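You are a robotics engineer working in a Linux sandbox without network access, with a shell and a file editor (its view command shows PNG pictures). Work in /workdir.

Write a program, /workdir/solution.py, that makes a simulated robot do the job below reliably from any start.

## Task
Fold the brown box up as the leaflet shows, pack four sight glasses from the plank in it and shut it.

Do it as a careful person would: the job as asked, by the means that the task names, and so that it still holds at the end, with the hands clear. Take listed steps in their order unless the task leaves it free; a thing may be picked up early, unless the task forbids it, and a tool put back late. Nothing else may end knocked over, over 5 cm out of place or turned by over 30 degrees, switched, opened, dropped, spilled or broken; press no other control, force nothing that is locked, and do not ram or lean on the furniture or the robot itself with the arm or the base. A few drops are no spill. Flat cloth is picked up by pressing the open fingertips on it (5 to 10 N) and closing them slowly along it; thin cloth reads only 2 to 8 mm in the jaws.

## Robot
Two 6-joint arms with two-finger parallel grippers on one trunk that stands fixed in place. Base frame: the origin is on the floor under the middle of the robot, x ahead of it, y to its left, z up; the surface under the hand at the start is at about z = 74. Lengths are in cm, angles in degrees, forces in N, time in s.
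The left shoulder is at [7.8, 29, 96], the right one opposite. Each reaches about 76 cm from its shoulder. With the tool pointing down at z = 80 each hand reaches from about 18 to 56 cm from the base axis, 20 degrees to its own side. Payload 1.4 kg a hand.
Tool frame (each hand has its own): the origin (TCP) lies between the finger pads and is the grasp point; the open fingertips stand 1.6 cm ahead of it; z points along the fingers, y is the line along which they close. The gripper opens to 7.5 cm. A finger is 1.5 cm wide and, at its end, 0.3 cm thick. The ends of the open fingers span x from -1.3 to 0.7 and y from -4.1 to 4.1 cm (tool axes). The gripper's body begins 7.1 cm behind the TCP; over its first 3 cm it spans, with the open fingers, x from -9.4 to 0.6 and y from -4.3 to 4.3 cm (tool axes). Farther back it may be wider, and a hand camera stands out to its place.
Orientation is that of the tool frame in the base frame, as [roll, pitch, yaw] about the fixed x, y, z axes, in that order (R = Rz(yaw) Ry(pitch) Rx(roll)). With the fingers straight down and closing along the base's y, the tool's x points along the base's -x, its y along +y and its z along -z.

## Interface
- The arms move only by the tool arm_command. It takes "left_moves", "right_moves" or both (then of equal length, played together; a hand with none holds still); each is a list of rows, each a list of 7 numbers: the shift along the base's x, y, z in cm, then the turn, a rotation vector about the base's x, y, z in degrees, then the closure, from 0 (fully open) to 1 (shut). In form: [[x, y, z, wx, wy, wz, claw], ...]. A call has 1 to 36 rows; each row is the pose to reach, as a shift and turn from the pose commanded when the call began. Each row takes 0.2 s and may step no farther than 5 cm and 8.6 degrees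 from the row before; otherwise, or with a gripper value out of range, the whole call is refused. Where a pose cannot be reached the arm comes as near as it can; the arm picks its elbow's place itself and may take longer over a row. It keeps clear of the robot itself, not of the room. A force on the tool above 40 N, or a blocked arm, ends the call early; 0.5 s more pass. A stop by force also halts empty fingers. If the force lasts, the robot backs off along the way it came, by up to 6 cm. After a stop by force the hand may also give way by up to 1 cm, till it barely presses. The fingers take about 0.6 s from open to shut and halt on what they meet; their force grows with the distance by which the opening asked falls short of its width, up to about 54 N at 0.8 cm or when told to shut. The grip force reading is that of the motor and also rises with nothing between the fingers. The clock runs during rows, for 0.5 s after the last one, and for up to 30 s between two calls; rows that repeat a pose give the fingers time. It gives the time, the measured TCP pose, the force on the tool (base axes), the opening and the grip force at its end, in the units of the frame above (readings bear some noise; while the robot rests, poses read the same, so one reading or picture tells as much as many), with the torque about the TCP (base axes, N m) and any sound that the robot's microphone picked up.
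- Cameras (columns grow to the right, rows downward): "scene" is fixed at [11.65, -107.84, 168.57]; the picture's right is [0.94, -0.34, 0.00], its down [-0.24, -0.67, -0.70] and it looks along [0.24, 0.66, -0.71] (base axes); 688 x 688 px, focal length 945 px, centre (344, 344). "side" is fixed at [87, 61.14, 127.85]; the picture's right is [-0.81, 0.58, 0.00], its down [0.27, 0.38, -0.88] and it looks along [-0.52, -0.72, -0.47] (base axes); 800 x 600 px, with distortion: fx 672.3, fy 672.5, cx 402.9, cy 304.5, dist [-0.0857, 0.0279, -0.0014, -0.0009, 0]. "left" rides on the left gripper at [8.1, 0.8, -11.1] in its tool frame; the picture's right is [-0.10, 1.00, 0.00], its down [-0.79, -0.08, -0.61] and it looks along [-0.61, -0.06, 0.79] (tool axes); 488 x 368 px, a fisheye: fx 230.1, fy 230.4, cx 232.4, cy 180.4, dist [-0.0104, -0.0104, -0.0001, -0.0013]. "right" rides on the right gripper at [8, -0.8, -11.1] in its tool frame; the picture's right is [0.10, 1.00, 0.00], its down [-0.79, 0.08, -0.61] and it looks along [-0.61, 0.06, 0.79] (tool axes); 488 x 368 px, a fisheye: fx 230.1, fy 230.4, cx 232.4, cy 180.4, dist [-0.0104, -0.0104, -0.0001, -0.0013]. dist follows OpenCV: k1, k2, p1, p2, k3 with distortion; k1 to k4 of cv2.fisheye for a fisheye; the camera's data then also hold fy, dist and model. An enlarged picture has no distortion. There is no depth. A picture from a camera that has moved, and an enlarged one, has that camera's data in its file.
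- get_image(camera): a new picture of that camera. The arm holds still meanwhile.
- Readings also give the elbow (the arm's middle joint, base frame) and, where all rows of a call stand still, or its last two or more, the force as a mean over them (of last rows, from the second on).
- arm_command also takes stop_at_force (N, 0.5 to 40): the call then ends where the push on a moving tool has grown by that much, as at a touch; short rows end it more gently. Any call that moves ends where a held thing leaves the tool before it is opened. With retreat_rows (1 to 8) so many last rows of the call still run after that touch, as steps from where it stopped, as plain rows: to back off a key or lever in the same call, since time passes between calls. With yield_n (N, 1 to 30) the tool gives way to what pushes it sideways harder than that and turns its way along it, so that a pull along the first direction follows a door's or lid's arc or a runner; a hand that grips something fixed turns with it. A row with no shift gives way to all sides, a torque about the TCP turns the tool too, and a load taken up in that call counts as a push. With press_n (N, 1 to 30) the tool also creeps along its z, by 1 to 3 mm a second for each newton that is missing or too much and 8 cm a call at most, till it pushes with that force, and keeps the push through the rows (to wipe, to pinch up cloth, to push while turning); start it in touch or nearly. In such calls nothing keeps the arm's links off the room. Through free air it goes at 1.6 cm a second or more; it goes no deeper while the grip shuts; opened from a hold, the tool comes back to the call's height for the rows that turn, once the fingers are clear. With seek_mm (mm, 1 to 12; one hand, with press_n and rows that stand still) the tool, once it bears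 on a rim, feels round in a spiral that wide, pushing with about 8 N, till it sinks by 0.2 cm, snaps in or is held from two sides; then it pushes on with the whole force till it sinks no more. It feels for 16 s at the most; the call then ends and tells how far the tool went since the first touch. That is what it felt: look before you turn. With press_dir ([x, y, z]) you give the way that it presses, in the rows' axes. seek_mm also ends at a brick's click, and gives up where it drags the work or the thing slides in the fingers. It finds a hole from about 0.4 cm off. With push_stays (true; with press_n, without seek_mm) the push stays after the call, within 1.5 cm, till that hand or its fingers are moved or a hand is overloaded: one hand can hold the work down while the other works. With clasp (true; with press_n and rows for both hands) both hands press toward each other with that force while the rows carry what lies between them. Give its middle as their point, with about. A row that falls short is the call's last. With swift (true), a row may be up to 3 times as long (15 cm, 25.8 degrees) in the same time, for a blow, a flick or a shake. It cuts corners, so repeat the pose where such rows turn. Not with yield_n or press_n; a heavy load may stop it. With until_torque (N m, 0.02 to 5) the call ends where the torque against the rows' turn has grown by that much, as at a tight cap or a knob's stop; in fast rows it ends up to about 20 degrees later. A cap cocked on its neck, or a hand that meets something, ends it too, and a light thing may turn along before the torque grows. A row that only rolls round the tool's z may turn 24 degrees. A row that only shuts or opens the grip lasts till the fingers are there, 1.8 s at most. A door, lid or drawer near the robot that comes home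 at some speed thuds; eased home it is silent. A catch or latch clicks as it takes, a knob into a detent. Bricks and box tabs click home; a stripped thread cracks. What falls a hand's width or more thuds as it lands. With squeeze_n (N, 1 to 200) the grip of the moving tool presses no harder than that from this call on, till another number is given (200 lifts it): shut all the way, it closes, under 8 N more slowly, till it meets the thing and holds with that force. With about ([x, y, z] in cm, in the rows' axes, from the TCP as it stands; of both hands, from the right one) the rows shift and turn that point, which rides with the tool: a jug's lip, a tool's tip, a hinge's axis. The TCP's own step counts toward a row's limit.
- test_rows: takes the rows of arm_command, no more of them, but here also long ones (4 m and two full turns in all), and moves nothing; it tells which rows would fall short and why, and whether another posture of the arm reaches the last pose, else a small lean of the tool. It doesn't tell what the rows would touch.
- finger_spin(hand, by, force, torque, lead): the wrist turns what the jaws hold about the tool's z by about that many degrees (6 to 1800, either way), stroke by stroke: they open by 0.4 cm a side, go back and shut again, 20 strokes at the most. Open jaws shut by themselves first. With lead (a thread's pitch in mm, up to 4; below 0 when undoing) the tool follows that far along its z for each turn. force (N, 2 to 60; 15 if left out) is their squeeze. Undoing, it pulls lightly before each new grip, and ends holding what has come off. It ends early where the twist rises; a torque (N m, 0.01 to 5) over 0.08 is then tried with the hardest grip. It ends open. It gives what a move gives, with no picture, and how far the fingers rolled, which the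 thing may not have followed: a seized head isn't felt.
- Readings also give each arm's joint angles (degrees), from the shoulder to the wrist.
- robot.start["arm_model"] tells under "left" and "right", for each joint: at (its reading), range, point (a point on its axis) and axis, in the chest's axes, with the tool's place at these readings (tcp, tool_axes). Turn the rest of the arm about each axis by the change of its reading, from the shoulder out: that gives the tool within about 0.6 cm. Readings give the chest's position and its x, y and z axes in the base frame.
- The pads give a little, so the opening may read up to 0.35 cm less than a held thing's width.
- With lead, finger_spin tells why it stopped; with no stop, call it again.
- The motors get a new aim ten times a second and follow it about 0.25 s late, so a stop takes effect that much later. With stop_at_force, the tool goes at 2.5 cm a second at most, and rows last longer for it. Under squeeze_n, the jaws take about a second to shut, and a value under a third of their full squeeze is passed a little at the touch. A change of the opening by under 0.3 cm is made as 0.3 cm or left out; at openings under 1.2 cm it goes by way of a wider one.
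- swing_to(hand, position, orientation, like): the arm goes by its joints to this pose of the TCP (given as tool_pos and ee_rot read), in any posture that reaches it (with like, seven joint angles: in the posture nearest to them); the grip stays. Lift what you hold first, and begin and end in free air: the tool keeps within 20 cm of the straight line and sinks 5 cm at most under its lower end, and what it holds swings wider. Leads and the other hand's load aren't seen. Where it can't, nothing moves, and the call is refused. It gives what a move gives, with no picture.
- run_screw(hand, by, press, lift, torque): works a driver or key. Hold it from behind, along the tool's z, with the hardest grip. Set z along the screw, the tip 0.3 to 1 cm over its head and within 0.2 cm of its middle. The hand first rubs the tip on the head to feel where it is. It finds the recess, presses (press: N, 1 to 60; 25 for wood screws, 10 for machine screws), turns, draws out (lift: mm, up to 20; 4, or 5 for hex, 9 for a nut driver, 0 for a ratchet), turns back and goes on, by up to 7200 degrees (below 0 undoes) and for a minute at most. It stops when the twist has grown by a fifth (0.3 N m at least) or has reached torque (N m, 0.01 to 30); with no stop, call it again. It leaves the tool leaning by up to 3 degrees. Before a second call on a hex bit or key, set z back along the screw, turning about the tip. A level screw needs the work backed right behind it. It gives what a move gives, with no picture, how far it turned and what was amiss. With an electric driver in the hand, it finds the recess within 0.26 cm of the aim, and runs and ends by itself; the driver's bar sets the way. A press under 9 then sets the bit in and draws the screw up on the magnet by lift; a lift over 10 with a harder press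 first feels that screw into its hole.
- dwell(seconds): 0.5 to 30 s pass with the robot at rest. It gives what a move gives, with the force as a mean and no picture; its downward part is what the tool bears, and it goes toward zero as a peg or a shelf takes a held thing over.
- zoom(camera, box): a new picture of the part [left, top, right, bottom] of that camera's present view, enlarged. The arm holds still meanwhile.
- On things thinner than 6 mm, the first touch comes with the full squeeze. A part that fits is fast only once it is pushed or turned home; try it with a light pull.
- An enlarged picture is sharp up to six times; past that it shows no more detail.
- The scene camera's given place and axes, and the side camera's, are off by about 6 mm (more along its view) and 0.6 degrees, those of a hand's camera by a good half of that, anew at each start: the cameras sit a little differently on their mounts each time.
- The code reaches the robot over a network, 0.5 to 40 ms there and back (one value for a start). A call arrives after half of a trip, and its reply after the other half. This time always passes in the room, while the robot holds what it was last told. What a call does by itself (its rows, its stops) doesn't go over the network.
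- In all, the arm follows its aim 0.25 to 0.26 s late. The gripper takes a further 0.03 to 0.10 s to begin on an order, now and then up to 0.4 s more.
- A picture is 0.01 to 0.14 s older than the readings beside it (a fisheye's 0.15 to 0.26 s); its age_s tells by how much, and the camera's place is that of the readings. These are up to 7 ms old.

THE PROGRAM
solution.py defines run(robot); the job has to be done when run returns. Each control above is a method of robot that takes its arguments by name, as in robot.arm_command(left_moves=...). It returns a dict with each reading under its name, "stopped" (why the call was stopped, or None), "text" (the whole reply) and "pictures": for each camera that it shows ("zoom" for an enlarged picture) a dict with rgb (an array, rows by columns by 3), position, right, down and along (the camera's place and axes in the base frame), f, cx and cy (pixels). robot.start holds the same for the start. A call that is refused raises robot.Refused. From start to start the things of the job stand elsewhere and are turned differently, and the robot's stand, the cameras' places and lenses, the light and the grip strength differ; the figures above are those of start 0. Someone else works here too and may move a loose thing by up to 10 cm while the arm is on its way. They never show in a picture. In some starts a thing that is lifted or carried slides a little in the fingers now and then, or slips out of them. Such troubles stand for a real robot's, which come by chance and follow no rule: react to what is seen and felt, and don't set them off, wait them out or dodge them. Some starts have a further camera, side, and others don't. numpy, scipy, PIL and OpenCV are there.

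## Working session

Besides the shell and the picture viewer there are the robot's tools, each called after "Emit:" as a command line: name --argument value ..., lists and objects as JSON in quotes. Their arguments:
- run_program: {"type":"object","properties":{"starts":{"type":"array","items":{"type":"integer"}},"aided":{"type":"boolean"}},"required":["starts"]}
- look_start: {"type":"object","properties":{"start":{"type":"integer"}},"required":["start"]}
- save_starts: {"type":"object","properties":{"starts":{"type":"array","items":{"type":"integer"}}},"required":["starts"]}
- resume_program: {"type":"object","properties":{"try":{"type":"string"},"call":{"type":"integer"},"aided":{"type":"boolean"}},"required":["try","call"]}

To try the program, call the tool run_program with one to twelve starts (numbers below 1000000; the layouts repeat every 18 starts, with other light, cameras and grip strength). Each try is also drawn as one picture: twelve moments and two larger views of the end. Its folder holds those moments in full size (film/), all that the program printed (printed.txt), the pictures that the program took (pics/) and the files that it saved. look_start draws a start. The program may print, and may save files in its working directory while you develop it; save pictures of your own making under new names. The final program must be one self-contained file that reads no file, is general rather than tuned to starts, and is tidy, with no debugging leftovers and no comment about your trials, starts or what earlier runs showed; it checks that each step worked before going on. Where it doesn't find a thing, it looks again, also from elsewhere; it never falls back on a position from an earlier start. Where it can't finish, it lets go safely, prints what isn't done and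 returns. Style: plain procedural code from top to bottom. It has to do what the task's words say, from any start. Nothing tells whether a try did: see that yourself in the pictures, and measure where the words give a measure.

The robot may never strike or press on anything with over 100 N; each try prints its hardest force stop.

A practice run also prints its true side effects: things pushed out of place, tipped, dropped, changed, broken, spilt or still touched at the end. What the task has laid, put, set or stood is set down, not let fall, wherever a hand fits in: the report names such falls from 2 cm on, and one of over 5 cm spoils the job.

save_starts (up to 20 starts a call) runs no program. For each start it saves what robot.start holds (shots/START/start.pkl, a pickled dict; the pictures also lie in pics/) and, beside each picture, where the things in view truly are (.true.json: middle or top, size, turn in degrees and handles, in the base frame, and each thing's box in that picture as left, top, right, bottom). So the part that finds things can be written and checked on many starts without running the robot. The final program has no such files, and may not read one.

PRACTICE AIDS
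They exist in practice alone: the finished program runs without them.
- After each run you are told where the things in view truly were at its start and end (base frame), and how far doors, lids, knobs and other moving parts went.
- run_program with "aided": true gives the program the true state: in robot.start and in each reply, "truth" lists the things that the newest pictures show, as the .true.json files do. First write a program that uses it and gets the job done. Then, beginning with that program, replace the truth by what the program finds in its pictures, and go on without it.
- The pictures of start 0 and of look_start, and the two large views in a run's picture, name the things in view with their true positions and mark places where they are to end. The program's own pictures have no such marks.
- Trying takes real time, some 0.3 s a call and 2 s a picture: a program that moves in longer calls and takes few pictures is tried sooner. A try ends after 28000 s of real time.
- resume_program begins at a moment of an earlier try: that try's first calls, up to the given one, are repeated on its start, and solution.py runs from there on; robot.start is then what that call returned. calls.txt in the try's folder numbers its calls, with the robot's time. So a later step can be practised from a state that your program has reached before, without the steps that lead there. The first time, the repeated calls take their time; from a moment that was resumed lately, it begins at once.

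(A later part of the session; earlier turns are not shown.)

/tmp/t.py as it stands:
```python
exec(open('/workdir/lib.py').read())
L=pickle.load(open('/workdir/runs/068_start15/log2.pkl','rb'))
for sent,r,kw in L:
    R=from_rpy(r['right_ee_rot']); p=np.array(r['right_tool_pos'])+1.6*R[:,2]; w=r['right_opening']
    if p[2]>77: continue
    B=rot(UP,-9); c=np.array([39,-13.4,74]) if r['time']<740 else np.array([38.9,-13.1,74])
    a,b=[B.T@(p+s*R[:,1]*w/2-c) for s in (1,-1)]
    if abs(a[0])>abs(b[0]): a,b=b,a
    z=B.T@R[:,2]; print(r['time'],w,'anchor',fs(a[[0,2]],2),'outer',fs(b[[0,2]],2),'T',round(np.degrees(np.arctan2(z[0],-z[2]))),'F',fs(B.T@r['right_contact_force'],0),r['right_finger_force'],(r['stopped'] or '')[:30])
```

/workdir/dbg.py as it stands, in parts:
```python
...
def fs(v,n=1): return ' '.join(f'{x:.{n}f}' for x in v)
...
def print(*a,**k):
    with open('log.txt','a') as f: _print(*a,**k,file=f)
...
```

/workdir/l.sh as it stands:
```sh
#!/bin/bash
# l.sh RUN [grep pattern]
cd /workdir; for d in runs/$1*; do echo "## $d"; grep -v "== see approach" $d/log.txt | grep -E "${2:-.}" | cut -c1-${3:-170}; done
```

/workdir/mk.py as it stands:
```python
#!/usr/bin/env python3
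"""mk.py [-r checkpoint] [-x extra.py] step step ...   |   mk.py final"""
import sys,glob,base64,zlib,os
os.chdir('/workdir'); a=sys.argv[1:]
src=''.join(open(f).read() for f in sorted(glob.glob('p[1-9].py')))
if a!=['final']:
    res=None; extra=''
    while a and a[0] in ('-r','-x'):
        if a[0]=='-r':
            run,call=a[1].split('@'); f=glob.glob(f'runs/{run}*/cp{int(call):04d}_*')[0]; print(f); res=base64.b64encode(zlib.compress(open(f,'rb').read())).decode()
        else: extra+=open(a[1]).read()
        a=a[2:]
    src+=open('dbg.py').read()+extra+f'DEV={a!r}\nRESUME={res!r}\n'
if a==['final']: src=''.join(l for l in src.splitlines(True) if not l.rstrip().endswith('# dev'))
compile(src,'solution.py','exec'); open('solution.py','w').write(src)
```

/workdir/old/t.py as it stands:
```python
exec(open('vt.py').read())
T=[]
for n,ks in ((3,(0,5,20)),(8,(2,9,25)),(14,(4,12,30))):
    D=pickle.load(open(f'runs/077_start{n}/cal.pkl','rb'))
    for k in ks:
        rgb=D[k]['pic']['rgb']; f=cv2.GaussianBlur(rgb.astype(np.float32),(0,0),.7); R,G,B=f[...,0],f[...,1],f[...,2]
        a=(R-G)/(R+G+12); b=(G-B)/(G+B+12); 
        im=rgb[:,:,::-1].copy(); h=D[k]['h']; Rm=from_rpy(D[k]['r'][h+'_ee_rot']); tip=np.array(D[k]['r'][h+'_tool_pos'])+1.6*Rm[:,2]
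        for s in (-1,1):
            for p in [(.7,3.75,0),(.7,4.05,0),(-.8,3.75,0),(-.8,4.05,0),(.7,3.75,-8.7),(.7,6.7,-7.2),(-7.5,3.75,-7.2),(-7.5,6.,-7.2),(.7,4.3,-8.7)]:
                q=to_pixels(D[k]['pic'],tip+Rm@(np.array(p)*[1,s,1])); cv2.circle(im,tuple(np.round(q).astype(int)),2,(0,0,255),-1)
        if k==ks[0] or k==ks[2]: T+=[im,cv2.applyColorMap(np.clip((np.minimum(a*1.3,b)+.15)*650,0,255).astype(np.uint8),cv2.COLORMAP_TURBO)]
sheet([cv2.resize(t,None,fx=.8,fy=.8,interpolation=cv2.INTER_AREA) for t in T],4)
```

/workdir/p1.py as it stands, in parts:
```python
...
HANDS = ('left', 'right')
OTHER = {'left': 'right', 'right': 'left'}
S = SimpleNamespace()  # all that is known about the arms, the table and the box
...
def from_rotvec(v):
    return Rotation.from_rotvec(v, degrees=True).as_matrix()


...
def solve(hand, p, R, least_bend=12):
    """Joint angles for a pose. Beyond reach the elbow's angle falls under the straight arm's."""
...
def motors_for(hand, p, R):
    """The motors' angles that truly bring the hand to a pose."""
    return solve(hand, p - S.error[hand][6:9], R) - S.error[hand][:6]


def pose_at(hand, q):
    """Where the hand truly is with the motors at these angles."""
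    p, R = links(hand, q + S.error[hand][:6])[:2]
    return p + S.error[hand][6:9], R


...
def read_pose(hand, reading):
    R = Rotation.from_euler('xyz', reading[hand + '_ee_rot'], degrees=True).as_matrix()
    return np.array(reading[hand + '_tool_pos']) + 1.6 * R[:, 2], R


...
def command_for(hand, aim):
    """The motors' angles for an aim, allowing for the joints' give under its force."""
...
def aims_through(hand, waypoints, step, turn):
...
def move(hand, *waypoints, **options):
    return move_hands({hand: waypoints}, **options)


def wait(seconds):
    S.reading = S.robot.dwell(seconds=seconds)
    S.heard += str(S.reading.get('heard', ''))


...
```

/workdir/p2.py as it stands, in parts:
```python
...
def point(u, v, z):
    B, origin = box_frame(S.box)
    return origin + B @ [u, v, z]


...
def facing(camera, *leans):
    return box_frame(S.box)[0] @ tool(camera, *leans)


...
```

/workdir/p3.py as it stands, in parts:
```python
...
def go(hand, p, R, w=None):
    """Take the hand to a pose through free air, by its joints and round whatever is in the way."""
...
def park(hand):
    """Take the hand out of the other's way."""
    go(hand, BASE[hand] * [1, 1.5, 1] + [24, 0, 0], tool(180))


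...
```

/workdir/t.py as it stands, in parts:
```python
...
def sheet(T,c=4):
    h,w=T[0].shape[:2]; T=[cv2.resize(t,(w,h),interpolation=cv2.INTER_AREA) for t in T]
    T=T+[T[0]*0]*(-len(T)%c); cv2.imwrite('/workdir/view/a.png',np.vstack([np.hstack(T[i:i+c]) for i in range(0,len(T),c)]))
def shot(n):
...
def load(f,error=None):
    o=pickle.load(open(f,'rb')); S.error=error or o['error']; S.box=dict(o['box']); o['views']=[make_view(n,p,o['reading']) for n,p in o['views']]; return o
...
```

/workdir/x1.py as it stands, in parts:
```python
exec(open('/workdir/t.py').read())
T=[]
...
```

Emit:
resume_program --try "084_start15" --call 666 --aided true

```text
start 15: the program ran to its end; ended at 939 s after 151 calls; force stops 0; side effects: none; picture: runs/085_start15/film.png
truly, at the start (base frame, cm): brown box middle [43.7, -16.9, 74.1], turned -174.0 degrees; sight glass middle [48.5, 8.7, 75.8], turned 80.0 degrees; brown box inside top [43.7, -17.1, 74.3], turned -174.0 degrees; sight glass middle [32.5, 8.7, 75.8], turned 0.0 degrees; sight glass middle [56.5, 8.7, 75.8], turned 120.0 degrees; sight glass middle [40.5, 8.7, 75.8], turned 40.0 degrees; plank middle [44.5, 8.7, 74.4], turned -90.0 degrees; brown box right side middle [33.4, -18.0, 74.1], turned to 0.0 degrees (shut 90.0, open 0.0); brown box right front ear middle [32.3, -7.0, 74.1], turned to -0.0 degrees (shut 90.0, open 0.0); brown box inner wall middle [42.1, -1.3, 74.1], turned to 0.0 degrees (shut 90.0, open 0.0); brown box wall top middle [42.3, -3.7, 74.1], turned to -0.0 degrees (shut 90.0, open 0.0); brown box front wall middle [42.6, -6.2, 74.1], turned to -0.0 degrees (shut 90.0, open 0.0); brown box right back ear middle [34.5, -28.7, 74.1], turned to 0.0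 degrees (shut 90.0, open 0.0); brown box back wall middle [44.8, -27.7, 74.1], turned to -0.0 degrees (shut 90.0, open 0.0); brown box left front ear middle [52.8, -4.9, 74.1], turned to -0.0 degrees (shut 90.0, open 0.0); duster middle [64.8, 21.9, 76.0], its own corners [[53.0, 22.4, 74.1], [65.1, 27.8, 74.1], [76.0, 13.9, 76.5], [72.8, 23.3, 75.8]], 21% lying open
truly, at the end (base frame, cm): brown box middle [38.7, -11.3, 74.1], turned 175.0 degrees; sight glass middle [48.5, 8.7, 75.8], turned 80.0 degrees; brown box inside top [38.7, -11.5, 74.3], turned 175.0 degrees; sight glass middle [32.5, 8.7, 75.8], turned 0.0 degrees; sight glass middle [56.5, 8.7, 75.8], turned 120.0 degrees; sight glass middle [40.5, 8.7, 75.8], turned 40.0 degrees; brown box lid flap middle [36.3, -39.0, 84.4], turned to 51.4 degrees (shut 90.0, open 0.0); brown box right lid wing middle [29.5, -30.2, 81.0], turned to 95.8 degrees (shut 90.0, open 0.0); brown box lid middle [37.0, -31.2, 79.4], turned to -0.8 degrees (shut 90.0, open 0.0); brown box left lid wing middle [45.9, -31.8, 80.5], turned to 44.4 degrees (shut 90.0, open 0.0); brown box right back ear middle [32.2, -19.5, 76.3], turned to 81.7 degrees (shut 90.0, open 0.0); brown box back wall middle [37.8, -21.9, 75.1], turned to 25.2 degrees (shut 90.0, open 0.0); plank middle [44.5, 8.7, 74.4], turned -90.0 degrees; brown box left back ear middle [43.7, -20.5, 76.3], turned to 81.0 degrees (shut 90.0, open 0.0); brown box wall top middle [39.4, -3.0, 78.5], turned to 85.2 degrees (shut 90.0, open 0.0); brown box right front ear middle [34.0, -2.5, 76.3], turned to 89.5 degrees (shut 90.0, open 0.0)
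truly, parts that move: brown box right side turns from 90 (shut) to 0 (open) degrees: 0 at the start, 0 to 90.1 on the way, 89 at the end; brown box right front ear turns from 90 (shut) to 0 (open) degrees: -0 at the start, -0 to 98.4 on the way, 89.5 at the end; brown box inner wall turns from 90 (shut) to 0 (open) degrees: 0 at the start, 0 to 109.9 on the way, 93.8 at the end; brown box wall top turns from 90 (shut) to 0 (open) degrees: -0 at the start, -0 to 97.7 on the way, 85.2 at the end; brown box front wall turns from 90 (shut) to 0 (open) degrees: -0 at the start, -0 to 90.8 on the way, 89.3 at the end; brown box right back ear turns from 90 (shut) to 0 (open) degrees: 0 at the start, 0 to 88.6 on the way, 81.7 at the end; brown box back wall turns from 90 (shut) to 0 (open) degrees: -0 at the start, -1.1 to 78.7 on the way, 25.2 at the end; brown box left front ear turns from 90 (shut) to 0 (open) degrees: -0 at the start, -0 to 94.4 on the way, 89.5 at the end
```

```bash
cd /workdir && ./l.sh 085
```

```text
## runs/085_start15
  pinch l -0.28 8.58 1.28 |e -0.3 0.2 -0.3 |r 0 1 -0 |F -1 -0 -0 | 0.86 53.4
far wing 11.5 [ 48.  -6.   0. -38.  34.] [-1.  0.  0.]
== see crease_flap:1338 #686 t749 box 44.3 -11.4 -37 tilt 34
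  far wing r 10.42 -25.31 -0.35 |e 0.4 0.0 0.1 |r -0 -0 -1 |F 0 -0 0 | 0.23 27.9
== rolled #694 t765 box 44.3 -11.8 -36 tilt 34 Fw 116
near wing 6.9 [ 51.  -2.   0. -12.  29.] [-0.9  0.4 -0. ]
== see crease_flap:1338 #704 t782 box 49.9 -9.3 -11 tilt 29
  near wing r -10.18 -25.23 -0.65 |e -0.2 0.1 0.0 |r 0 1 1 |F 1 0 1 | 0.24 28.0
== rolled #714 t801 box 50.0 -9.4 -12 tilt 28 tk -16 Nw 116
tuck 13.4 [50. -5.  0. -5. 24.] [-0.8  0.6 -0. ]
== see crease_flap:1338 #725 t817 box 49.3 -12.1 -5 tilt 24 tk -4(0) Nw 58(56)
  tuck r -0.05 -30.76 -1.12 |e -0.0 0.0 0.0 |r 1 0 0 |F -2 3 2 | 0.24 27.8
== rolled #735 t835 box 49.2 -11.7 -5 tilt 22 tk 105 Fw 58
-- crease_lid() done #743 t853 cpu 8
== held #770 t878 box 38.1 -11.8 -8 (e -0.46 -0.29 -0.4) Nw 172
-- flatten_wing(-1) done #771 t881 cpu 1
== held #795 t905 box 38.5 -11.9 -5 (e -0.73 -0.12 -3.2) Fw 44
-- flatten_wing(1) done #796 t908 cpu 1
  pinch r 0.00 8.50 1.65 |e 0.0 0.1 0.1 |r 0 -0 1 |F 1 1 0 | 0.86 52.8
== pitched #810 t927 box 39.4 -20.0 -7 tilt 79 Fbe 89 Nbe 89 bk 79
== see bend_back_wall:1394 #817 t939 box 38.7 -11.3 -5 (e -0.30 -0.22 -0.3) Fbe 81(83) Nbe 82(83) top 85(88) bk 25(25) Fw 44(95)
-- bend_back_wall() done #817 t939 cpu 1
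```

```bash
cd /workdir && grep -A4 "flatten_wing(-1) done" runs/085_start15/log.txt; grep -n "flatten_wing" runs/085_start15/trace.txt | sed 's/| r/\n   r/' | grep -v "^[0-9]*:[0-9]* get_im" | paste - - | sed -E 's/ l [-0-9. ]+F.*\t//; s/flatten_wing://' | cut -c1-150 | tail -48; ls runs/085_start15/pics | tail -24 | grep png | tr '\n' ' '
```

```text
-- flatten_wing(-1) done #771 t881 cpu 1
== see approach:957 #777 t887 box 38.1 -11.8 -8 (e -0.33 -0.22 -0.2) Nw 96(95)
== held #795 t905 box 38.5 -11.9 -5 (e -0.73 -0.12 -3.2) Fw 44
-- flatten_wing(1) done #796 t908 cpu 1
== see approach:957 #803 t917 box 38.4 -11.9 -5 (e -0.16 0.16 -0.6)
78:744 arm_command 1369 stand_over:1078 approach:956 hover:736 go:730   r 26.5 -32.6 82.5 F 2 0 -0 w 7.5 g 0.0
79:745 arm_command 1369 stand_over:1078 approach:956 hover:738 trim:310   r 27.7 -32.3 82.7 F 0 -1 -1 w 7.5 g 0.1
80:746 arm_command 1369 stand_over:1078 approach:956 hover:738 trim:310   r 27.9 -32.4 82.9 F 1 0 -1 w 7.5 g 0.0
81:747 arm_command 1369 stand_over:1078 approach:956 hover:738 trim:310   r 28.0 -32.5 83.0 F -1 1 0 w 7.5 g 0.1
82:748 dwell 1369 stand_over:1078 approach:957 see:1605 see:653 look:1600 look:514 wait:299   r 28.0 -32.5 83.0 F -1 1 0 w 7.5 g 0.1
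85:751 arm_command 1371 land:340   r 27.4 -33.1 76.9 F -0 -0 0 w 7.5 g 0.0
86:752 arm_command 1371 land:341 trim:310   r 28.5 -32.6 77.2 F 2 -0 -1 w 7.5 g 0.2
87:753 arm_command 1371 land:341 trim:310   r 28.6 -32.5 77.2 F -1 -0 -1 w 7.5 g 0.0
88:754 arm_command 1371 land:341 trim:310   r 28.4 -32.5 77.3 F -0 -1 -1 w 7.5 g 0.1
89:755 arm_command 1371 land:342 touch_down:317   r 28.4 -32.5 77.3 F 0 -0 -0 w 7.5 g 0.1
90:756 arm_command 1371 land:342 touch_down:317   r 28.2 -32.6 77.1 F -0 0 0 w 7.5 g 0.1
91:757 arm_command 1371 land:342 touch_down:317   r 28.2 -32.6 77.0 F 0 0 1 w 7.5 g 0.0
92:758 arm_command 1371 land:342 touch_down:317   r 28.2 -32.5 76.8 F -0 -0 2 w 7.5 g 0.0
93:759 arm_command 1371 land:342 touch_down:317   r 28.2 -32.6 76.5 F -0 0 2 w 7.5 g 0.1
94:760 arm_command 1371 land:342 touch_down:317   r 28.2 -32.6 76.3 F -2 -0 4 w 7.49 g 0.0
95:761 arm_command 1372 press:325   r 28.2 -32.5 76.2 F 1 1 14 w 7.48 g 0.0
96:762 arm_command 1372 press:330   r 28.3 -32.4 76.2 F 0 -0 19 w 7.46 g 0.0
97:763 arm_command 1372 press:330   r 28.3 -32.4 76.2 F -2 -2 18 w 7.46 g 0.0
98:764 arm_command 1372 press:330   r 28.2 -32.4 76.2 F -1 0 19 w 7.46 g 0.0
99:765 arm_command 1372 press:330   r 28.2 -32.5 76.1 F -1 1 24 w 7.46 g 0.0
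100:766 arm_command 1375   r 30.3 -32.7 76.7 F -7 -0 17 w 5.26 g 0.1
101:767 arm_command 1375   r 31.6 -32.9 76.2 F -12 0 20 w 3.08 g 0.1
102:768 arm_command 1375   r 30.8 -32.7 75.6 F 1 -1 26 w 2.03 g 1.0
103:769 dwell 1377 wait:299   r 30.7 -32.7 75.6 F 0 -0 28 w 2.04 g 1.0
105:771 arm_command 1379   r 29.3 -32.5 84.0 F 0 0 -1 w 7.46 g 0.0
106:772 arm_command 1369 stand_over:1078 approach:956 hover:736 go:730   r 42.4 -35.2 82.4 F -3 0 1 w 7.46 g 0.0
107:773 arm_command 1369 stand_over:1078 approach:956 hover:738 trim:310   r 42.3 -34.8 82.6 F 1 -2 -2 w 7.46 g 0.1
108:774 arm_command 1369 stand_over:1078 approach:956 hover:738 trim:310   r 42.7 -34.6 82.9 F 0 -0 -1 w 7.46 g 0.1
109:775 dwell 1369 stand_over:1078 approach:957 see:1605 see:653 look:1600 look:514 wait:299   r 42.7 -34.6 82.9 F 0 -1 -1 w 7.46 g 0.0
112:778 arm_command 1371 land:340   r 40.6 -34.7 76.7 F -0 -1 2 w 7.46 g 0.1
113:779 arm_command 1371 land:341 trim:310   r 41.9 -34.4 76.9 F 0 -0 -1 w 7.46 g 0.0
114:780 arm_command 1371 land:341 trim:310   r 42.2 -34.4 77.3 F 2 -0 -2 w 7.46 g 0.1
115:781 arm_command 1371 land:341 trim:310   r 41.9 -34.6 77.3 F 1 0 -2 w 7.46 g 0.0
116:782 arm_command 1371 land:342 touch_down:317   r 42.1 -34.6 77.4 F -1 -0 0 w 7.46 g 0.1
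117:783 arm_command 1371 land:342 touch_down:317   r 42.0 -34.6 77.2 F 0 -1 2 w 7.46 g 0.0
118:784 arm_command 1371 land:342 touch_down:317   r 41.9 -34.6 77.1 F -0 -0 1 w 7.46 g 0.1
119:785 arm_command 1371 land:342 touch_down:317   r 42.0 -34.6 76.9 F -1 -0 2 w 7.46 g 0.1
120:786 arm_command 1372 press:325   r 41.7 -34.2 76.4 F -1 0 2 w 7.46 g 0.2
121:787 arm_command 1372 press:330   r 41.5 -33.9 76.1 F 0 0 19 w 7.43 g 0.1
122:788 arm_command 1372 press:330   r 41.4 -33.8 76.0 F 1 0 26 w 7.42 g 0.1
123:789 arm_command 1372 press:330   r 41.4 -33.9 76.0 F -2 0 27 w 7.42 g 0.0
124:790 arm_command 1372 press:330   r 41.4 -34.0 76.0 F -2 1 26 w 7.42 g 0.0
125:791 arm_command 1375   r 39.0 -33.6 76.1 F 3 0 22 w 5.21 g 0.1
126:792 arm_command 1375   r 37.8 -33.5 75.4 F 1 -0 22 w 3.1 g 0.1
127:793 arm_command 1375   r 38.6 -33.7 75.3 F 2 2 26 w 1.98 g 0.0
128:794 dwell 1377 wait:299   r 38.5 -33.7 75.3 F 0 2 25 w 1.98 g 0.0
130:796 arm_command 1379   r 40.7 -33.9 84.6 F -0 -0 -2 w 7.49 g 0.0
790_side.png 804_left.png 805_right.png 826_side.png 832_left.png 833_right.png 851_side.png 859_left.png 860_right.png 867_side.png 873_left.png 874_right.png 
```

```bash
cd /workdir && cat > e1.py <<'E'
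LOGQ=[]
_mh=move_hands
def move_hands(waypoints,step=3.5,turn=7.5,**o):
    path={h:[S.motors[h]]+[command_for(h,a) for a in aims_through(h,w,step,turn)] for h,w in waypoints.items()}
    before={h:solve(h,*read_pose(h,S.reading),0) for h in waypoints}
    r=_mh(waypoints,step,turn,**o)
    for h in waypoints: LOGQ.append((h,np.array(path[h]),before[h],solve(h,*read_pose(h,S.reading),0),S.reading[h+'_joint angles'],r))
    return r
def wiggle():
    rng=np.random.default_rng(1)
    for h in HANDS:
        park(OTHER[h])
        for p,R in ((point(0,0,14),facing(270 if h=='right' else 90,(90 if h=='right' else 270,20))),(point(0,6,14),facing(180,(0,30)))):
            go(h,p,R)
            for k in range(14):
                s=[3,1,.4][k%3]
                move(h,dict(p=S.aim[h]['p']*.8+.2*p+s*rng.uniform(-1,1,3),R=from_rotvec(2*s*rng.uniform(-1,1,3))@S.aim[h]['R']))
    pickle.dump(LOGQ,open('q.pkl','wb'))
E
./mk.py -x e1.py "calibrate()" "wiggle()"
```

```text
(no output)
```

Emit:
run_program --starts '[15,9,22]'

```text
start 15: the program ran to its end; ended at 146 s after 105 calls; force stops 0; side effects: none; picture: runs/086_start15/film.png
truly, at the start (base frame, cm): brown box middle [43.7, -16.9, 74.1], turned -174.0 degrees; sight glass middle [48.5, 8.7, 75.8], turned 80.0 degrees; brown box inside top [43.7, -17.1, 74.3], turned -174.0 degrees; sight glass middle [32.5, 8.7, 75.8], turned 0.0 degrees; sight glass middle [56.5, 8.7, 75.8], turned 120.0 degrees; sight glass middle [40.5, 8.7, 75.8], turned 40.0 degrees; plank middle [44.5, 8.7, 74.4], turned -90.0 degrees; brown box right side middle [33.4, -18.0, 74.1], turned to 0.0 degrees (shut 90.0, open 0.0); brown box right front ear middle [32.3, -7.0, 74.1], turned to -0.0 degrees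 (shut 90.0, open 0.0); brown box inner wall middle [42.1, -1.3, 74.1], turned to 0.0 degrees (shut 90.0, open 0.0); brown box wall top middle [42.3, -3.7, 74.1], turned to -0.0 degrees (shut 90.0, open 0.0); brown box front wall middle [42.6, -6.2, 74.1], turned to -0.0 degrees (shut 90.0, open 0.0); brown box right back ear middle [34.5, -28.7, 74.1], turned to 0.0 degrees (shut 90.0, open 0.0); brown box back wall middle [44.8, -27.7, 74.1], turned to -0.0 degrees (shut 90.0, open 0.0); brown box left front ear middle [52.8, -4.9, 74.1], turned to -0.0 degrees (shut 90.0, open 0.0); duster middle [64.8, 21.9, 76.0], its own corners [[53.0, 22.4, 74.1], [65.1, 27.8, 74.1], [76.0, 13.9, 76.5], [72.8, 23.3, 75.8]], 21% lying open
truly, at the end (base frame, cm): brown box middle [43.7, -16.9, 74.1], turned -174.0 degrees; sight glass middle [48.5, 8.7, 75.8], turned 80.0 degrees; brown box inside top [43.7, -17.1, 74.3], turned -174.0 degrees; sight glass middle [32.5, 8.7, 75.8], turned 0.0 degrees; sight glass middle [56.5, 8.7, 75.8], turned 120.0 degrees; sight glass middle [40.5, 8.7, 75.8], turned 40.0 degrees; brown box front wall middle [42.6, -6.2, 74.1], turned to -0.0 degrees (shut 90.0, open 0.0); brown box wall top middle [42.3, -3.7, 74.1], turned to -0.0 degrees (shut 90.0, open 0.0); brown box right side middle [33.4, -18.0, 74.1], turned to 0.0 degrees (shut 90.0, open 0.0); brown box right front ear middle [32.3, -7.0, 74.1], turned to -0.0 degrees (shut 90.0, open 0.0); brown box inner wall middle [42.1, -1.3, 74.1], turned to 0.0 degrees (shut 90.0, open 0.0); brown box left side middle [53.9, -15.9, 74.1], turned to 0.0 degrees (shut 90.0, open 0.0); brown box left front ear middle [52.8, -4.9, 74.1], turned to -0.0 degrees (shut 90.0, open 0.0);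 brown box back wall middle [44.8, -27.7, 74.1], turned to -0.0 degrees (shut 90.0, open 0.0); brown box right back ear middle [34.5, -28.7, 74.1], turned to 0.0 degrees (shut 90.0, open 0.0); brown box left back ear middle [55.0, -26.6, 74.1], turned to 0.0 degrees (shut 90.0, open 0.0)
truly, parts that move: brown box right side turns from 90 (shut) to 0 (open) degrees: 0 at the start, 0 to 0 on the way, 0 at the end; brown box right front ear turns from 90 (shut) to 0 (open) degrees: -0 at the start, -0 to -0 on the way, -0 at the end; brown box inner wall turns from 90 (shut) to 0 (open) degrees: 0 at the start, 0 to 0 on the way, 0 at the end; brown box wall top turns from 90 (shut) to 0 (open) degrees: -0 at the start, -0 to -0 on the way, -0 at the end; brown box front wall turns from 90 (shut) to 0 (open) degrees: -0 at the start, -0 to -0 on the way, -0 at the end; brown box right back ear turns from 90 (shut) to 0 (open) degrees: 0 at the start, 0 to 0 on the way, 0 at the end; brown box back wall turns from 90 (shut) to 0 (open) degrees: -0 at the start, -0 to -0 on the way, -0 at the end; brown box left front ear turns from 90 (shut) to 0 (open) degrees: -0 at the start, -0 to -0 on the way, -0 at the end

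start 9: the program ran to its end; ended at 149 s after 105 calls; force stops 0; side effects: none; picture: runs/086_start9/film.png
truly, at the start (base frame, cm): brown box middle [41.7, -21.9, 74.1], turned 148.0 degrees; sight glass middle [36.9, 3.8, 75.8], turned 38.0 degrees; brown box inside top [41.6, -22.0, 74.3], turned 148.0 degrees; sight glass middle [28.9, 4.0, 75.8], turned -2.0 degrees; sight glass middle [52.8, 3.3, 75.8], turned 118.0 degrees; sight glass middle [44.8, 3.6, 75.8], turned 78.0 degrees; plank middle [40.8, 3.7, 74.4], turned -92.0 degrees; brown box right side middle [32.9, -16.4, 74.1], turned to 0.0 degrees (shut 90.0, open 0.0); brown box right back ear middle [27.3, -25.6, 74.1], turned to 0.0 degrees (shut 90.0, open 0.0); brown box right front ear middle [38.8, -7.1, 74.1], turned to -0.0 degrees (shut 90.0, open 0.0); brown box back wall middle [35.9, -31.1, 74.1], turned to -0.0 degrees (shut 90.0, open 0.0); brown box front wall middle [47.4, -12.7, 74.1], turned to -0.0 degrees (shut 90.0, open 0.0); brown box wall top middle [48.7, -10.6, 74.1], turned to 0.0 degrees (shut 90.0, open 0.0); brown box inner wall middle [50.0, -8.5, 74.1], turned to 0.0 degrees (shut 90.0, open 0.0); brown box right lid wing middle [22.4, -35.1, 74.1], turned to 0.0 degrees (shut 90.0, open 0.0); duster middle [59.8, 16.9, 76.0], its own corners [[48.0, 17.4, 74.1], [60.1, 22.8, 74.1], [71.0, 8.9, 76.5], [67.8, 18.3, 75.8]], 21% lying open
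truly, at the end (base frame, cm): brown box middle [41.7, -21.9, 74.1], turned 148.0 degrees; sight glass middle [36.9, 3.8, 75.8], turned 38.0 degrees; brown box inside top [41.6, -22.0, 74.3], turned 148.0 degrees; sight glass middle [28.9, 4.0, 75.8], turned -2.0 degrees; sight glass middle [52.8, 3.3, 75.8], turned 118.0 degrees; sight glass middle [44.8, 3.6, 75.8], turned 78.0 degrees; brown box front wall middle [47.4, -12.7, 74.1], turned to -0.0 degrees (shut 90.0, open 0.0); brown box wall top middle [48.7, -10.6, 74.1], turned to 0.0 degrees (shut 90.0, open 0.0); brown box right side middle [32.9, -16.4, 74.1], turned to 0.0 degrees (shut 90.0, open 0.0); brown box inner wall middle [50.0, -8.5, 74.1], turned to 0.0 degrees (shut 90.0, open 0.0); brown box left side middle [50.4, -27.4, 74.1], turned to 0.0 degrees (shut 90.0, open 0.0); brown box right front ear middle [38.8, -7.1, 74.1], turned to -0.0 degrees (shut 90.0, open 0.0); brown box left front ear middle [56.3, -18.0, 74.1], turned to -0.0 degrees (shut 90.0, open 0.0); brown box back wall middle [35.9, -31.1, 74.1], turned to -0.0 degrees (shut 90.0, open 0.0); brown box right back ear middle [27.3, -25.6, 74.1], turned to 0.0 degrees (shut 90.0, open 0.0); brown box left back ear middle [44.7, -36.5, 74.1], turned to 0.0 degrees (shut 90.0, open 0.0)
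truly, parts that move: brown box right side turns from 90 (shut) to 0 (open) degrees: 0 at the start, 0 to 0 on the way, 0 at the end; brown box right back ear turns from 90 (shut) to 0 (open) degrees: 0 at the start, 0 to 0 on the way, 0 at the end; brown box right front ear turns from 90 (shut) to 0 (open) degrees: -0 at the start, -0 to -0 on the way, -0 at the end; brown box back wall turns from 90 (shut) to 0 (open) degrees: -0 at the start, -0 to -0 on the way, -0 at the end; brown box front wall turns from 90 (shut) to 0 (open) degrees: -0 at the start, -0 to -0 on the way, -0 at the end; brown box wall top turns from 90 (shut) to 0 (open) degrees: 0 at the start, 0 to 0 on the way, 0 at the end; brown box inner wall turns from 90 (shut) to 0 (open) degrees: 0 at the start, 0 to 0 on the way, 0 at the end; brown box right lid wing turns from 90 (shut) to 0 (open) degrees: 0 at the start, 0 to 0 on the way, 0 at the end

start 22: the program ran to its end; ended at 156 s after 104 calls; force stops 0; side effects: none; picture: runs/086_start22/film.png
truly, at the start (base frame, cm): brown box middle [43.4, -29.4, 74.1], turned -161.0 degrees; sight glass middle [48.7, -0.7, 75.8], turned 79.0 degrees; brown box inside top [43.4, -29.6, 74.3], turned -161.0 degrees; sight glass middle [32.7, -0.4, 75.8], turned -1.0 degrees; sight glass middle [40.7, -0.6, 75.8], turned 39.0 degrees; sight glass middle [56.7, -0.9, 75.8], turned 119.0 degrees; brown box right front ear middle [30.0, -22.4, 74.1], turned to -0.0 degrees (shut 90.0, open 0.0); brown box right side middle [33.6, -32.8, 74.1], turned to 0.0 degrees (shut 90.0, open 0.0); brown box front wall middle [39.8, -19.2, 74.1], turned to -0.0 degrees (shut 90.0, open 0.0); brown box wall top middle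 [39.0, -16.8, 74.1], turned to -0.0 degrees (shut 90.0, open 0.0); brown box inner wall middle [38.2, -14.5, 74.1], turned to 0.0 degrees (shut 90.0, open 0.0); brown box right back ear middle [37.2, -42.9, 74.1], turned to 0.0 degrees (shut 90.0, open 0.0); brown box back wall middle [46.9, -39.6, 74.1], turned to -0.0 degrees (shut 90.0, open 0.0); brown box left front ear middle [49.4, -15.6, 74.1], turned to -0.0 degrees (shut 90.0, open 0.0); brown box left side middle [53.1, -26.0, 74.1], turned to 0.0 degrees (shut 90.0, open 0.0); brown box left back ear middle [56.6, -36.2, 74.1], turned to 0.0 degrees (shut 90.0, open 0.0)
truly, at the end (base frame, cm): brown box middle [43.4, -29.4, 74.1], turned -161.0 degrees; sight glass middle [48.7, -0.7, 75.8], turned 79.0 degrees; brown box inside top [43.4, -29.6, 74.3], turned -161.0 degrees; sight glass middle [32.7, -0.4, 75.8], turned -1.0 degrees; sight glass middle [40.7, -0.6, 75.8], turned 39.0 degrees; sight glass middle [56.7, -0.9, 75.8], turned 119.0 degrees; brown box front wall middle [39.8, -19.2, 74.1], turned to -0.0 degrees (shut 90.0, open 0.0); brown box wall top middle [39.0, -16.8, 74.1], turned to -0.0 degrees (shut 90.0, open 0.0); brown box right side middle [33.6, -32.8, 74.1], turned to 0.0 degrees (shut 90.0, open 0.0); brown box right front ear middle [30.0, -22.4, 74.1], turned to -0.0 degrees (shut 90.0, open 0.0); brown box inner wall middle [38.2, -14.5, 74.1], turned to 0.0 degrees (shut 90.0, open 0.0); brown box left side middle [53.1, -26.0, 74.1], turned to 0.0 degrees (shut 90.0, open 0.0); brown box left front ear middle [49.4, -15.6, 74.1], turned to -0.0 degrees (shut 90.0, open 0.0); brown box back wall middle [46.9, -39.6, 74.1], turned to -0.0 degrees (shut 90.0, open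 0.0); brown box right back ear middle [37.2, -42.9, 74.1], turned to 0.0 degrees (shut 90.0, open 0.0); brown box left back ear middle [56.6, -36.2, 74.1], turned to 0.0 degrees (shut 90.0, open 0.0)
truly, parts that move: brown box right front ear turns from 90 (shut) to 0 (open) degrees: -0 at the start, -0 to -0 on the way, -0 at the end; brown box right side turns from 90 (shut) to 0 (open) degrees: 0 at the start, 0 to 0 on the way, 0 at the end; brown box front wall turns from 90 (shut) to 0 (open) degrees: -0 at the start, -0 to -0 on the way, -0 at the end; brown box wall top turns from 90 (shut) to 0 (open) degrees: -0 at the start, -0 to -0 on the way, -0 at the end; brown box inner wall turns from 90 (shut) to 0 (open) degrees: 0 at the start, 0 to 0 on the way, 0 at the end; brown box right back ear turns from 90 (shut) to 0 (open) degrees: 0 at the start, 0 to 0 on the way, 0 at the end; brown box back wall turns from 90 (shut) to 0 (open) degrees: -0 at the start, -0 to -0 on the way, -0 at the end; brown box left front ear turns from 90 (shut) to 0 (open) degrees: -0 at the start, -0 to -0 on the way, -0 at the end
```

```bash
cd /workdir && cat > x4.py <<'E'
exec(open('/workdir/t.py').read())
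import matplotlib; matplotlib.use('Agg'); import matplotlib.pyplot as plt
fig,ax=plt.subplots(3,6,figsize=(19,9))
for k,d in enumerate(sorted(glob.glob('runs/086*'))):
    L=pickle.load(open(d+'/q.pkl','rb'))
    for h,c in zip(HANDS,'br'):
        r=[x for x in L if x[0]==h]
        res=np.array([x[1][-1]-x[3] for x in r]); want=np.array([x[1][-1]-x[2] for x in r]); last=np.array([x[1][-1]-x[1][-2] for x in r]); n=np.array([len(x[1]) for x in r])
        for j in range(6):
            big=n>5
            ax[k,j].plot(np.arcsinh(want[~big,j]),res[~big,j],c+'.'); ax[k,j].plot(np.arcsinh(last[big,j]*3),res[big,j],c+'x'); ax[k,j].grid(True); ax[k,j].set_title(f'{d[-7:]} j{j+1}')
plt.tight_layout(); plt.savefig('view/a.png',dpi=80)
E
python3 x4.py
```

```text
Traceback (most recent call last):
  File "/workdir/x4.py", line 2, in <module>
    import matplotlib; matplotlib.use('Agg'); import matplotlib.pyplot as plt
    ^^^^^^^^^^^^^^^^^
ModuleNotFoundError: No module named 'matplotlib'
```

```bash
cd /workdir && cat > x4.py <<'E'
exec(open('/workdir/t.py').read())
im=np.full((900,1800,3),255,np.uint8)
for k,d in enumerate(sorted(glob.glob('runs/086*'))):
    L=pickle.load(open(d+'/q.pkl','rb'))
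    for j in range(6):
        cv2.line(im,(j*300,k*300+150),(j*300+300,k*300+150),(0,0,0)); cv2.line(im,(j*300+150,k*300),(j*300+150,k*300+300),(0,0,0))
        for y in (-2,-1,1,2): cv2.line(im,(j*300+10,k*300+150+y*45),(j*300+290,k*300+150+y*45),(200,200,200))
    for h,c in zip(HANDS,((255,0,0),(0,0,255))):
        r=[x for x in L if x[0]==h]
        res=np.array([x[1][-1]-x[3] for x in r]); want=np.array([x[1][-1]-x[2] for x in r]); last=np.array([x[1][-1]-x[1][-2] for x in r]); n=np.array([len(x[1]) for x in r])
        for j in range(6):
            for i in range(len(r)):
                x=np.arcsinh(last[i,j]*3 if n[i]>5 else want[i,j]); p=(int(j*300+150+x*38),int(k*300+150-res[i,j]*45))
                cv2.circle(im,p,3,c,1 if n[i]>5 else -1)
cv2.imwrite('view/a.png',im)
E
python3 x4.py
```

```text
(no output)
```

View /workdir/view/a.png

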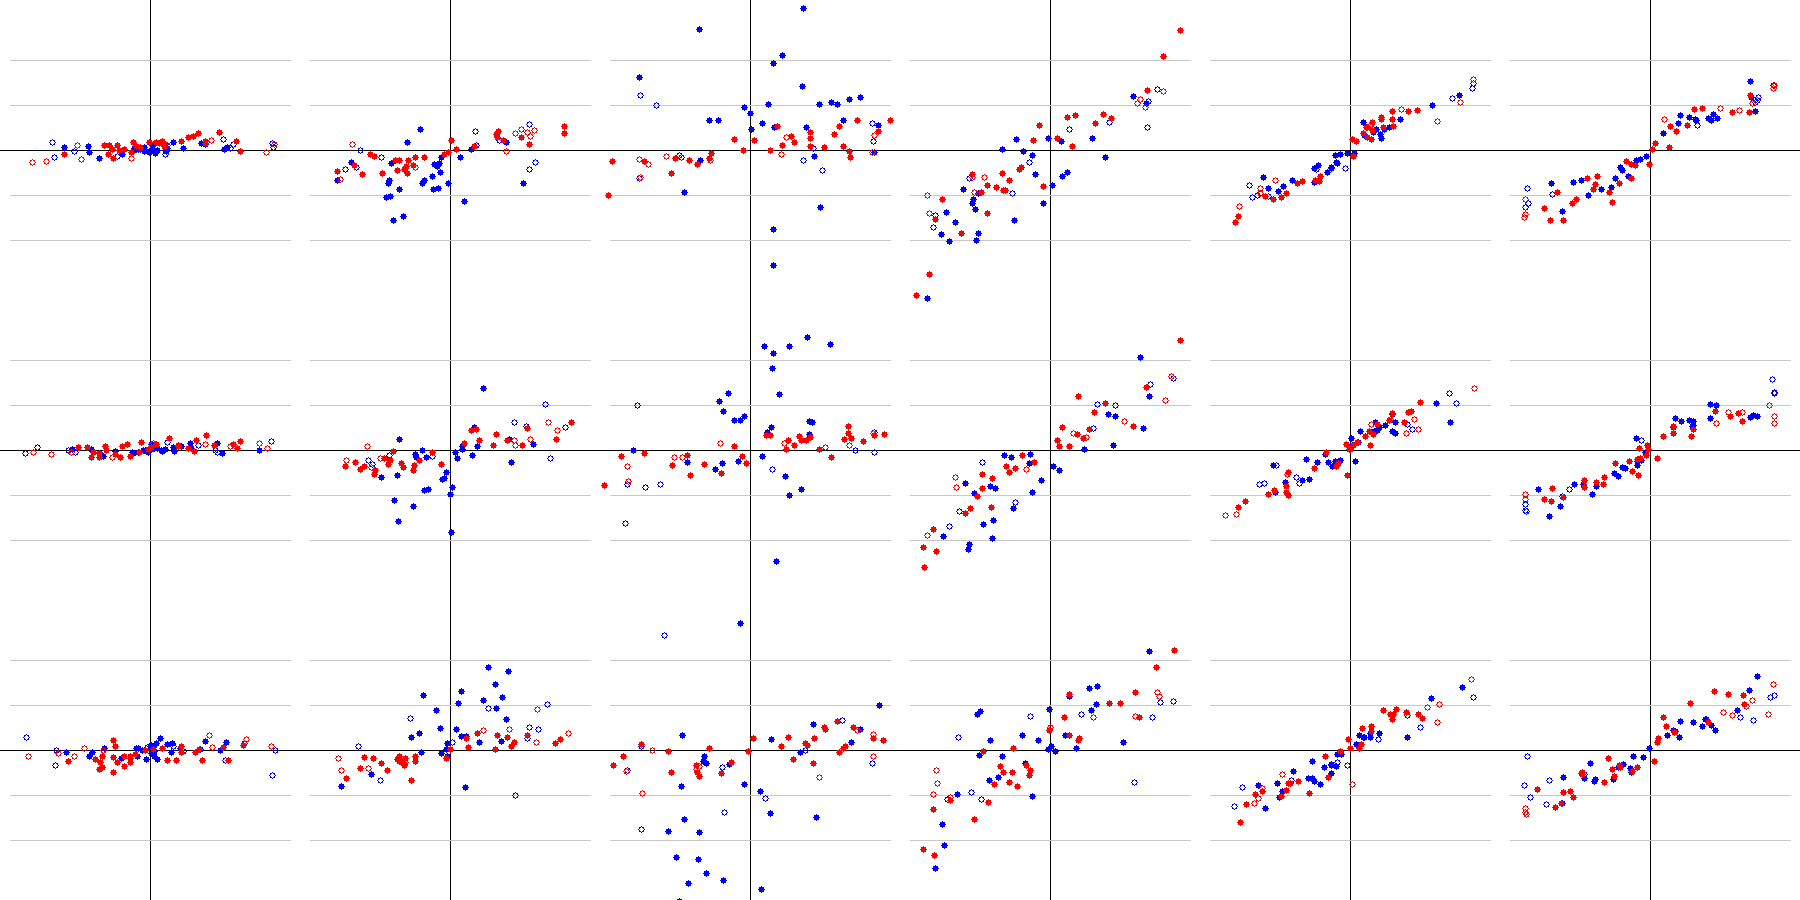

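```bash
cd /workdir && cat > e1.py <<'E'
def wiggle():
    h='right'; park('left'); p,R=point(0,0,14),facing(270,(90,20)); go(h,p,R); q=motors_for(h,p,R); wait(2)
    res=lambda: fs(S.motors[h]-solve(h,*read_pose(h,S.reading),0),2)
    for d,n in ((8,2),(-8,2),(8,12),(-8,12),(2,1),(-2,1),(.7,1),(.7,1),(.7,1),(-.7,1),(-.7,1),(-.7,1)):
        q=q+d*np.array([.3,.3,.3,1,1,1]); p,R=pose_at(h,q); move(h,dict(p=p,R=R,n=n)); t=[res()]
        for k in (.5,2): wait(k); t.append(res())
        print(d,n,' | '.join(t))
E
./mk.py -r 086_start15@43 -x e1.py "wiggle()"
```

```text
runs/086_start15/cp0043_calibrate.pkl
```

Emit:
resume_program --try "086_start15" --call 43

```text
start 15: the program ran to its end; ended at 141 s after 39 calls; force stops 0; side effects: none; picture: runs/087_start15/film.png
truly, at the start (base frame, cm): brown box middle [43.7, -16.9, 74.1], turned -174.0 degrees; sight glass middle [48.5, 8.7, 75.8], turned 80.0 degrees; brown box inside top [43.7, -17.1, 74.3], turned -174.0 degrees; sight glass middle [32.5, 8.7, 75.8], turned 0.0 degrees; sight glass middle [56.5, 8.7, 75.8], turned 120.0 degrees; sight glass middle [40.5, 8.7, 75.8], turned 40.0 degrees; plank middle [44.5, 8.7, 74.4], turned -90.0 degrees; brown box right side middle [33.4, -18.0, 74.1], turned to 0.0 degrees (shut 90.0, open 0.0); brown box right front ear middle [32.3, -7.0, 74.1], turned to -0.0 degrees (shut 90.0, open 0.0); brown box inner wall middle [42.1, -1.3, 74.1], turned to 0.0 degrees (shut 90.0, open 0.0); brown box wall top middle [42.3, -3.7, 74.1], turned to -0.0 degrees (shut 90.0, open 0.0); brown box front wall middle [42.6, -6.2, 74.1], turned to -0.0 degrees (shut 90.0, open 0.0); brown box right back ear middle [34.5, -28.7, 74.1], turned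 to 0.0 degrees (shut 90.0, open 0.0); brown box back wall middle [44.8, -27.7, 74.1], turned to -0.0 degrees (shut 90.0, open 0.0); brown box left front ear middle [52.8, -4.9, 74.1], turned to -0.0 degrees (shut 90.0, open 0.0); duster middle [64.8, 21.9, 76.0], its own corners [[53.0, 22.4, 74.1], [65.1, 27.8, 74.1], [76.0, 13.9, 76.5], [72.8, 23.3, 75.8]], 21% lying open
truly, at the end (base frame, cm): brown box middle [43.7, -16.9, 74.1], turned -174.0 degrees; sight glass middle [48.5, 8.7, 75.8], turned 80.0 degrees; brown box inside top [43.7, -17.1, 74.3], turned -174.0 degrees; sight glass middle [32.5, 8.7, 75.8], turned 0.0 degrees; sight glass middle [56.5, 8.7, 75.8], turned 120.0 degrees; sight glass middle [40.5, 8.7, 75.8], turned 40.0 degrees; brown box right side middle [33.4, -18.0, 74.1], turned to 0.0 degrees (shut 90.0, open 0.0); brown box back wall middle [44.8, -27.7, 74.1], turned to -0.0 degrees (shut 90.0, open 0.0); brown box left side middle [53.9, -15.9, 74.1], turned to 0.0 degrees (shut 90.0, open 0.0); brown box front wall middle [42.6, -6.2, 74.1], turned to -0.0 degrees (shut 90.0, open 0.0); brown box wall top middle [42.3, -3.7, 74.1], turned to -0.0 degrees (shut 90.0, open 0.0); brown box right back ear middle [34.5, -28.7, 74.1], turned to 0.0 degrees (shut 90.0, open 0.0); brown box left back ear middle [55.0, -26.6, 74.1], turned to 0.0 degrees (shut 90.0, open 0.0); brown box right front ear middle [32.3, -7.0, 74.1], turned to -0.0 degrees (shut 90.0, open 0.0); brown box left front ear middle [52.8, -4.9, 74.1], turned to -0.0 degrees (shut 90.0, open 0.0); brown box inner wall middle [42.1, -1.3, 74.1], turned to 0.0 degrees (shut 90.0, open 0.0)
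truly, parts that move: brown box right side turns from 90 (shut) to 0 (open) degrees: 0 at the start, 0 to 0 on the way, 0 at the end; brown box right front ear turns from 90 (shut) to 0 (open) degrees: -0 at the start, -0 to -0 on the way, -0 at the end; brown box inner wall turns from 90 (shut) to 0 (open) degrees: 0 at the start, 0 to 0 on the way, 0 at the end; brown box wall top turns from 90 (shut) to 0 (open) degrees: -0 at the start, -0 to -0 on the way, -0 at the end; brown box front wall turns from 90 (shut) to 0 (open) degrees: -0 at the start, -0 to -0 on the way, -0 at the end; brown box right back ear turns from 90 (shut) to 0 (open) degrees: 0 at the start, 0 to 0 on the way, 0 at the end; brown box back wall turns from 90 (shut) to 0 (open) degrees: -0 at the start, -0 to -0 on the way, -0 at the end; brown box left front ear turns from 90 (shut) to 0 (open) degrees: -0 at the start, -0 to -0 on the way, -0 at the end
```

```bash
cd /workdir && ./l.sh 087
```

```text
## runs/087_start15
8 2 0.06 -0.11 0.43 0.75 1.04 1.07 | 0.01 -0.15 0.47 0.27 0.65 0.72 | 0.04 -0.21 0.52 0.16 0.56 0.61
-8 2 0.01 -0.10 -0.07 -1.21 -1.04 -1.09 | 0.07 -0.03 0.01 -0.73 -0.57 -0.53 | 0.07 0.01 0.01 -0.67 -0.56 -0.50
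8 12 -0.08 0.21 0.29 0.54 0.79 0.77 | -0.06 0.17 0.33 0.43 0.69 0.68 | -0.07 0.20 0.23 0.50 0.69 0.69
-8 12 -0.07 -0.39 0.41 -0.86 -0.68 -0.81 | -0.07 -0.46 0.53 -0.97 -0.49 -0.64 | -0.08 -0.36 0.40 -0.83 -0.47 -0.59
2 1 0.03 0.20 -0.08 0.70 0.63 0.87 | 0.01 0.14 -0.13 0.61 0.52 0.53 | 0.01 0.08 -0.07 0.50 0.50 0.49
-2 1 -0.10 -0.22 -0.21 -0.52 -0.80 -0.64 | -0.13 -0.22 -0.13 -0.37 -0.57 -0.43 | -0.13 -0.25 -0.01 -0.46 -0.57 -0.42
0.7 1 -0.03 -0.03 0.02 0.23 0.01 0.21 | -0.04 -0.06 0.07 0.20 0.01 0.22 | -0.05 -0.10 0.16 0.11 0.00 0.12
0.7 1 -0.16 0.18 0.01 0.72 0.65 0.79 | -0.16 0.12 0.07 0.61 0.64 0.75 | -0.18 0.15 -0.02 0.68 0.64 0.78
0.7 1 0.06 -0.11 0.38 0.19 0.48 0.49 | 0.03 -0.09 0.39 0.07 0.47 0.48 | 0.06 -0.12 0.42 0.06 0.37 0.45
-0.7 1 -0.04 -0.23 0.19 -0.52 -0.21 -0.18 | -0.03 -0.27 0.27 -0.56 -0.21 -0.19 | -0.05 -0.19 0.18 -0.44 -0.20 -0.13
-0.7 1 -0.08 -0.27 0.02 -0.66 -0.62 -0.74 | -0.06 -0.23 -0.00 -0.59 -0.60 -0.72 | -0.05 -0.25 0.11 -0.68 -0.60 -0.73
-0.7 1 -0.07 -0.42 0.61 -1.02 -0.48 -0.71 | -0.01 -0.43 0.37 -0.58 -0.55 -0.70 | 0.01 -0.42 0.37 -0.58 -0.55 -0.71
-- wiggle() done #82 t142 cpu 0
```

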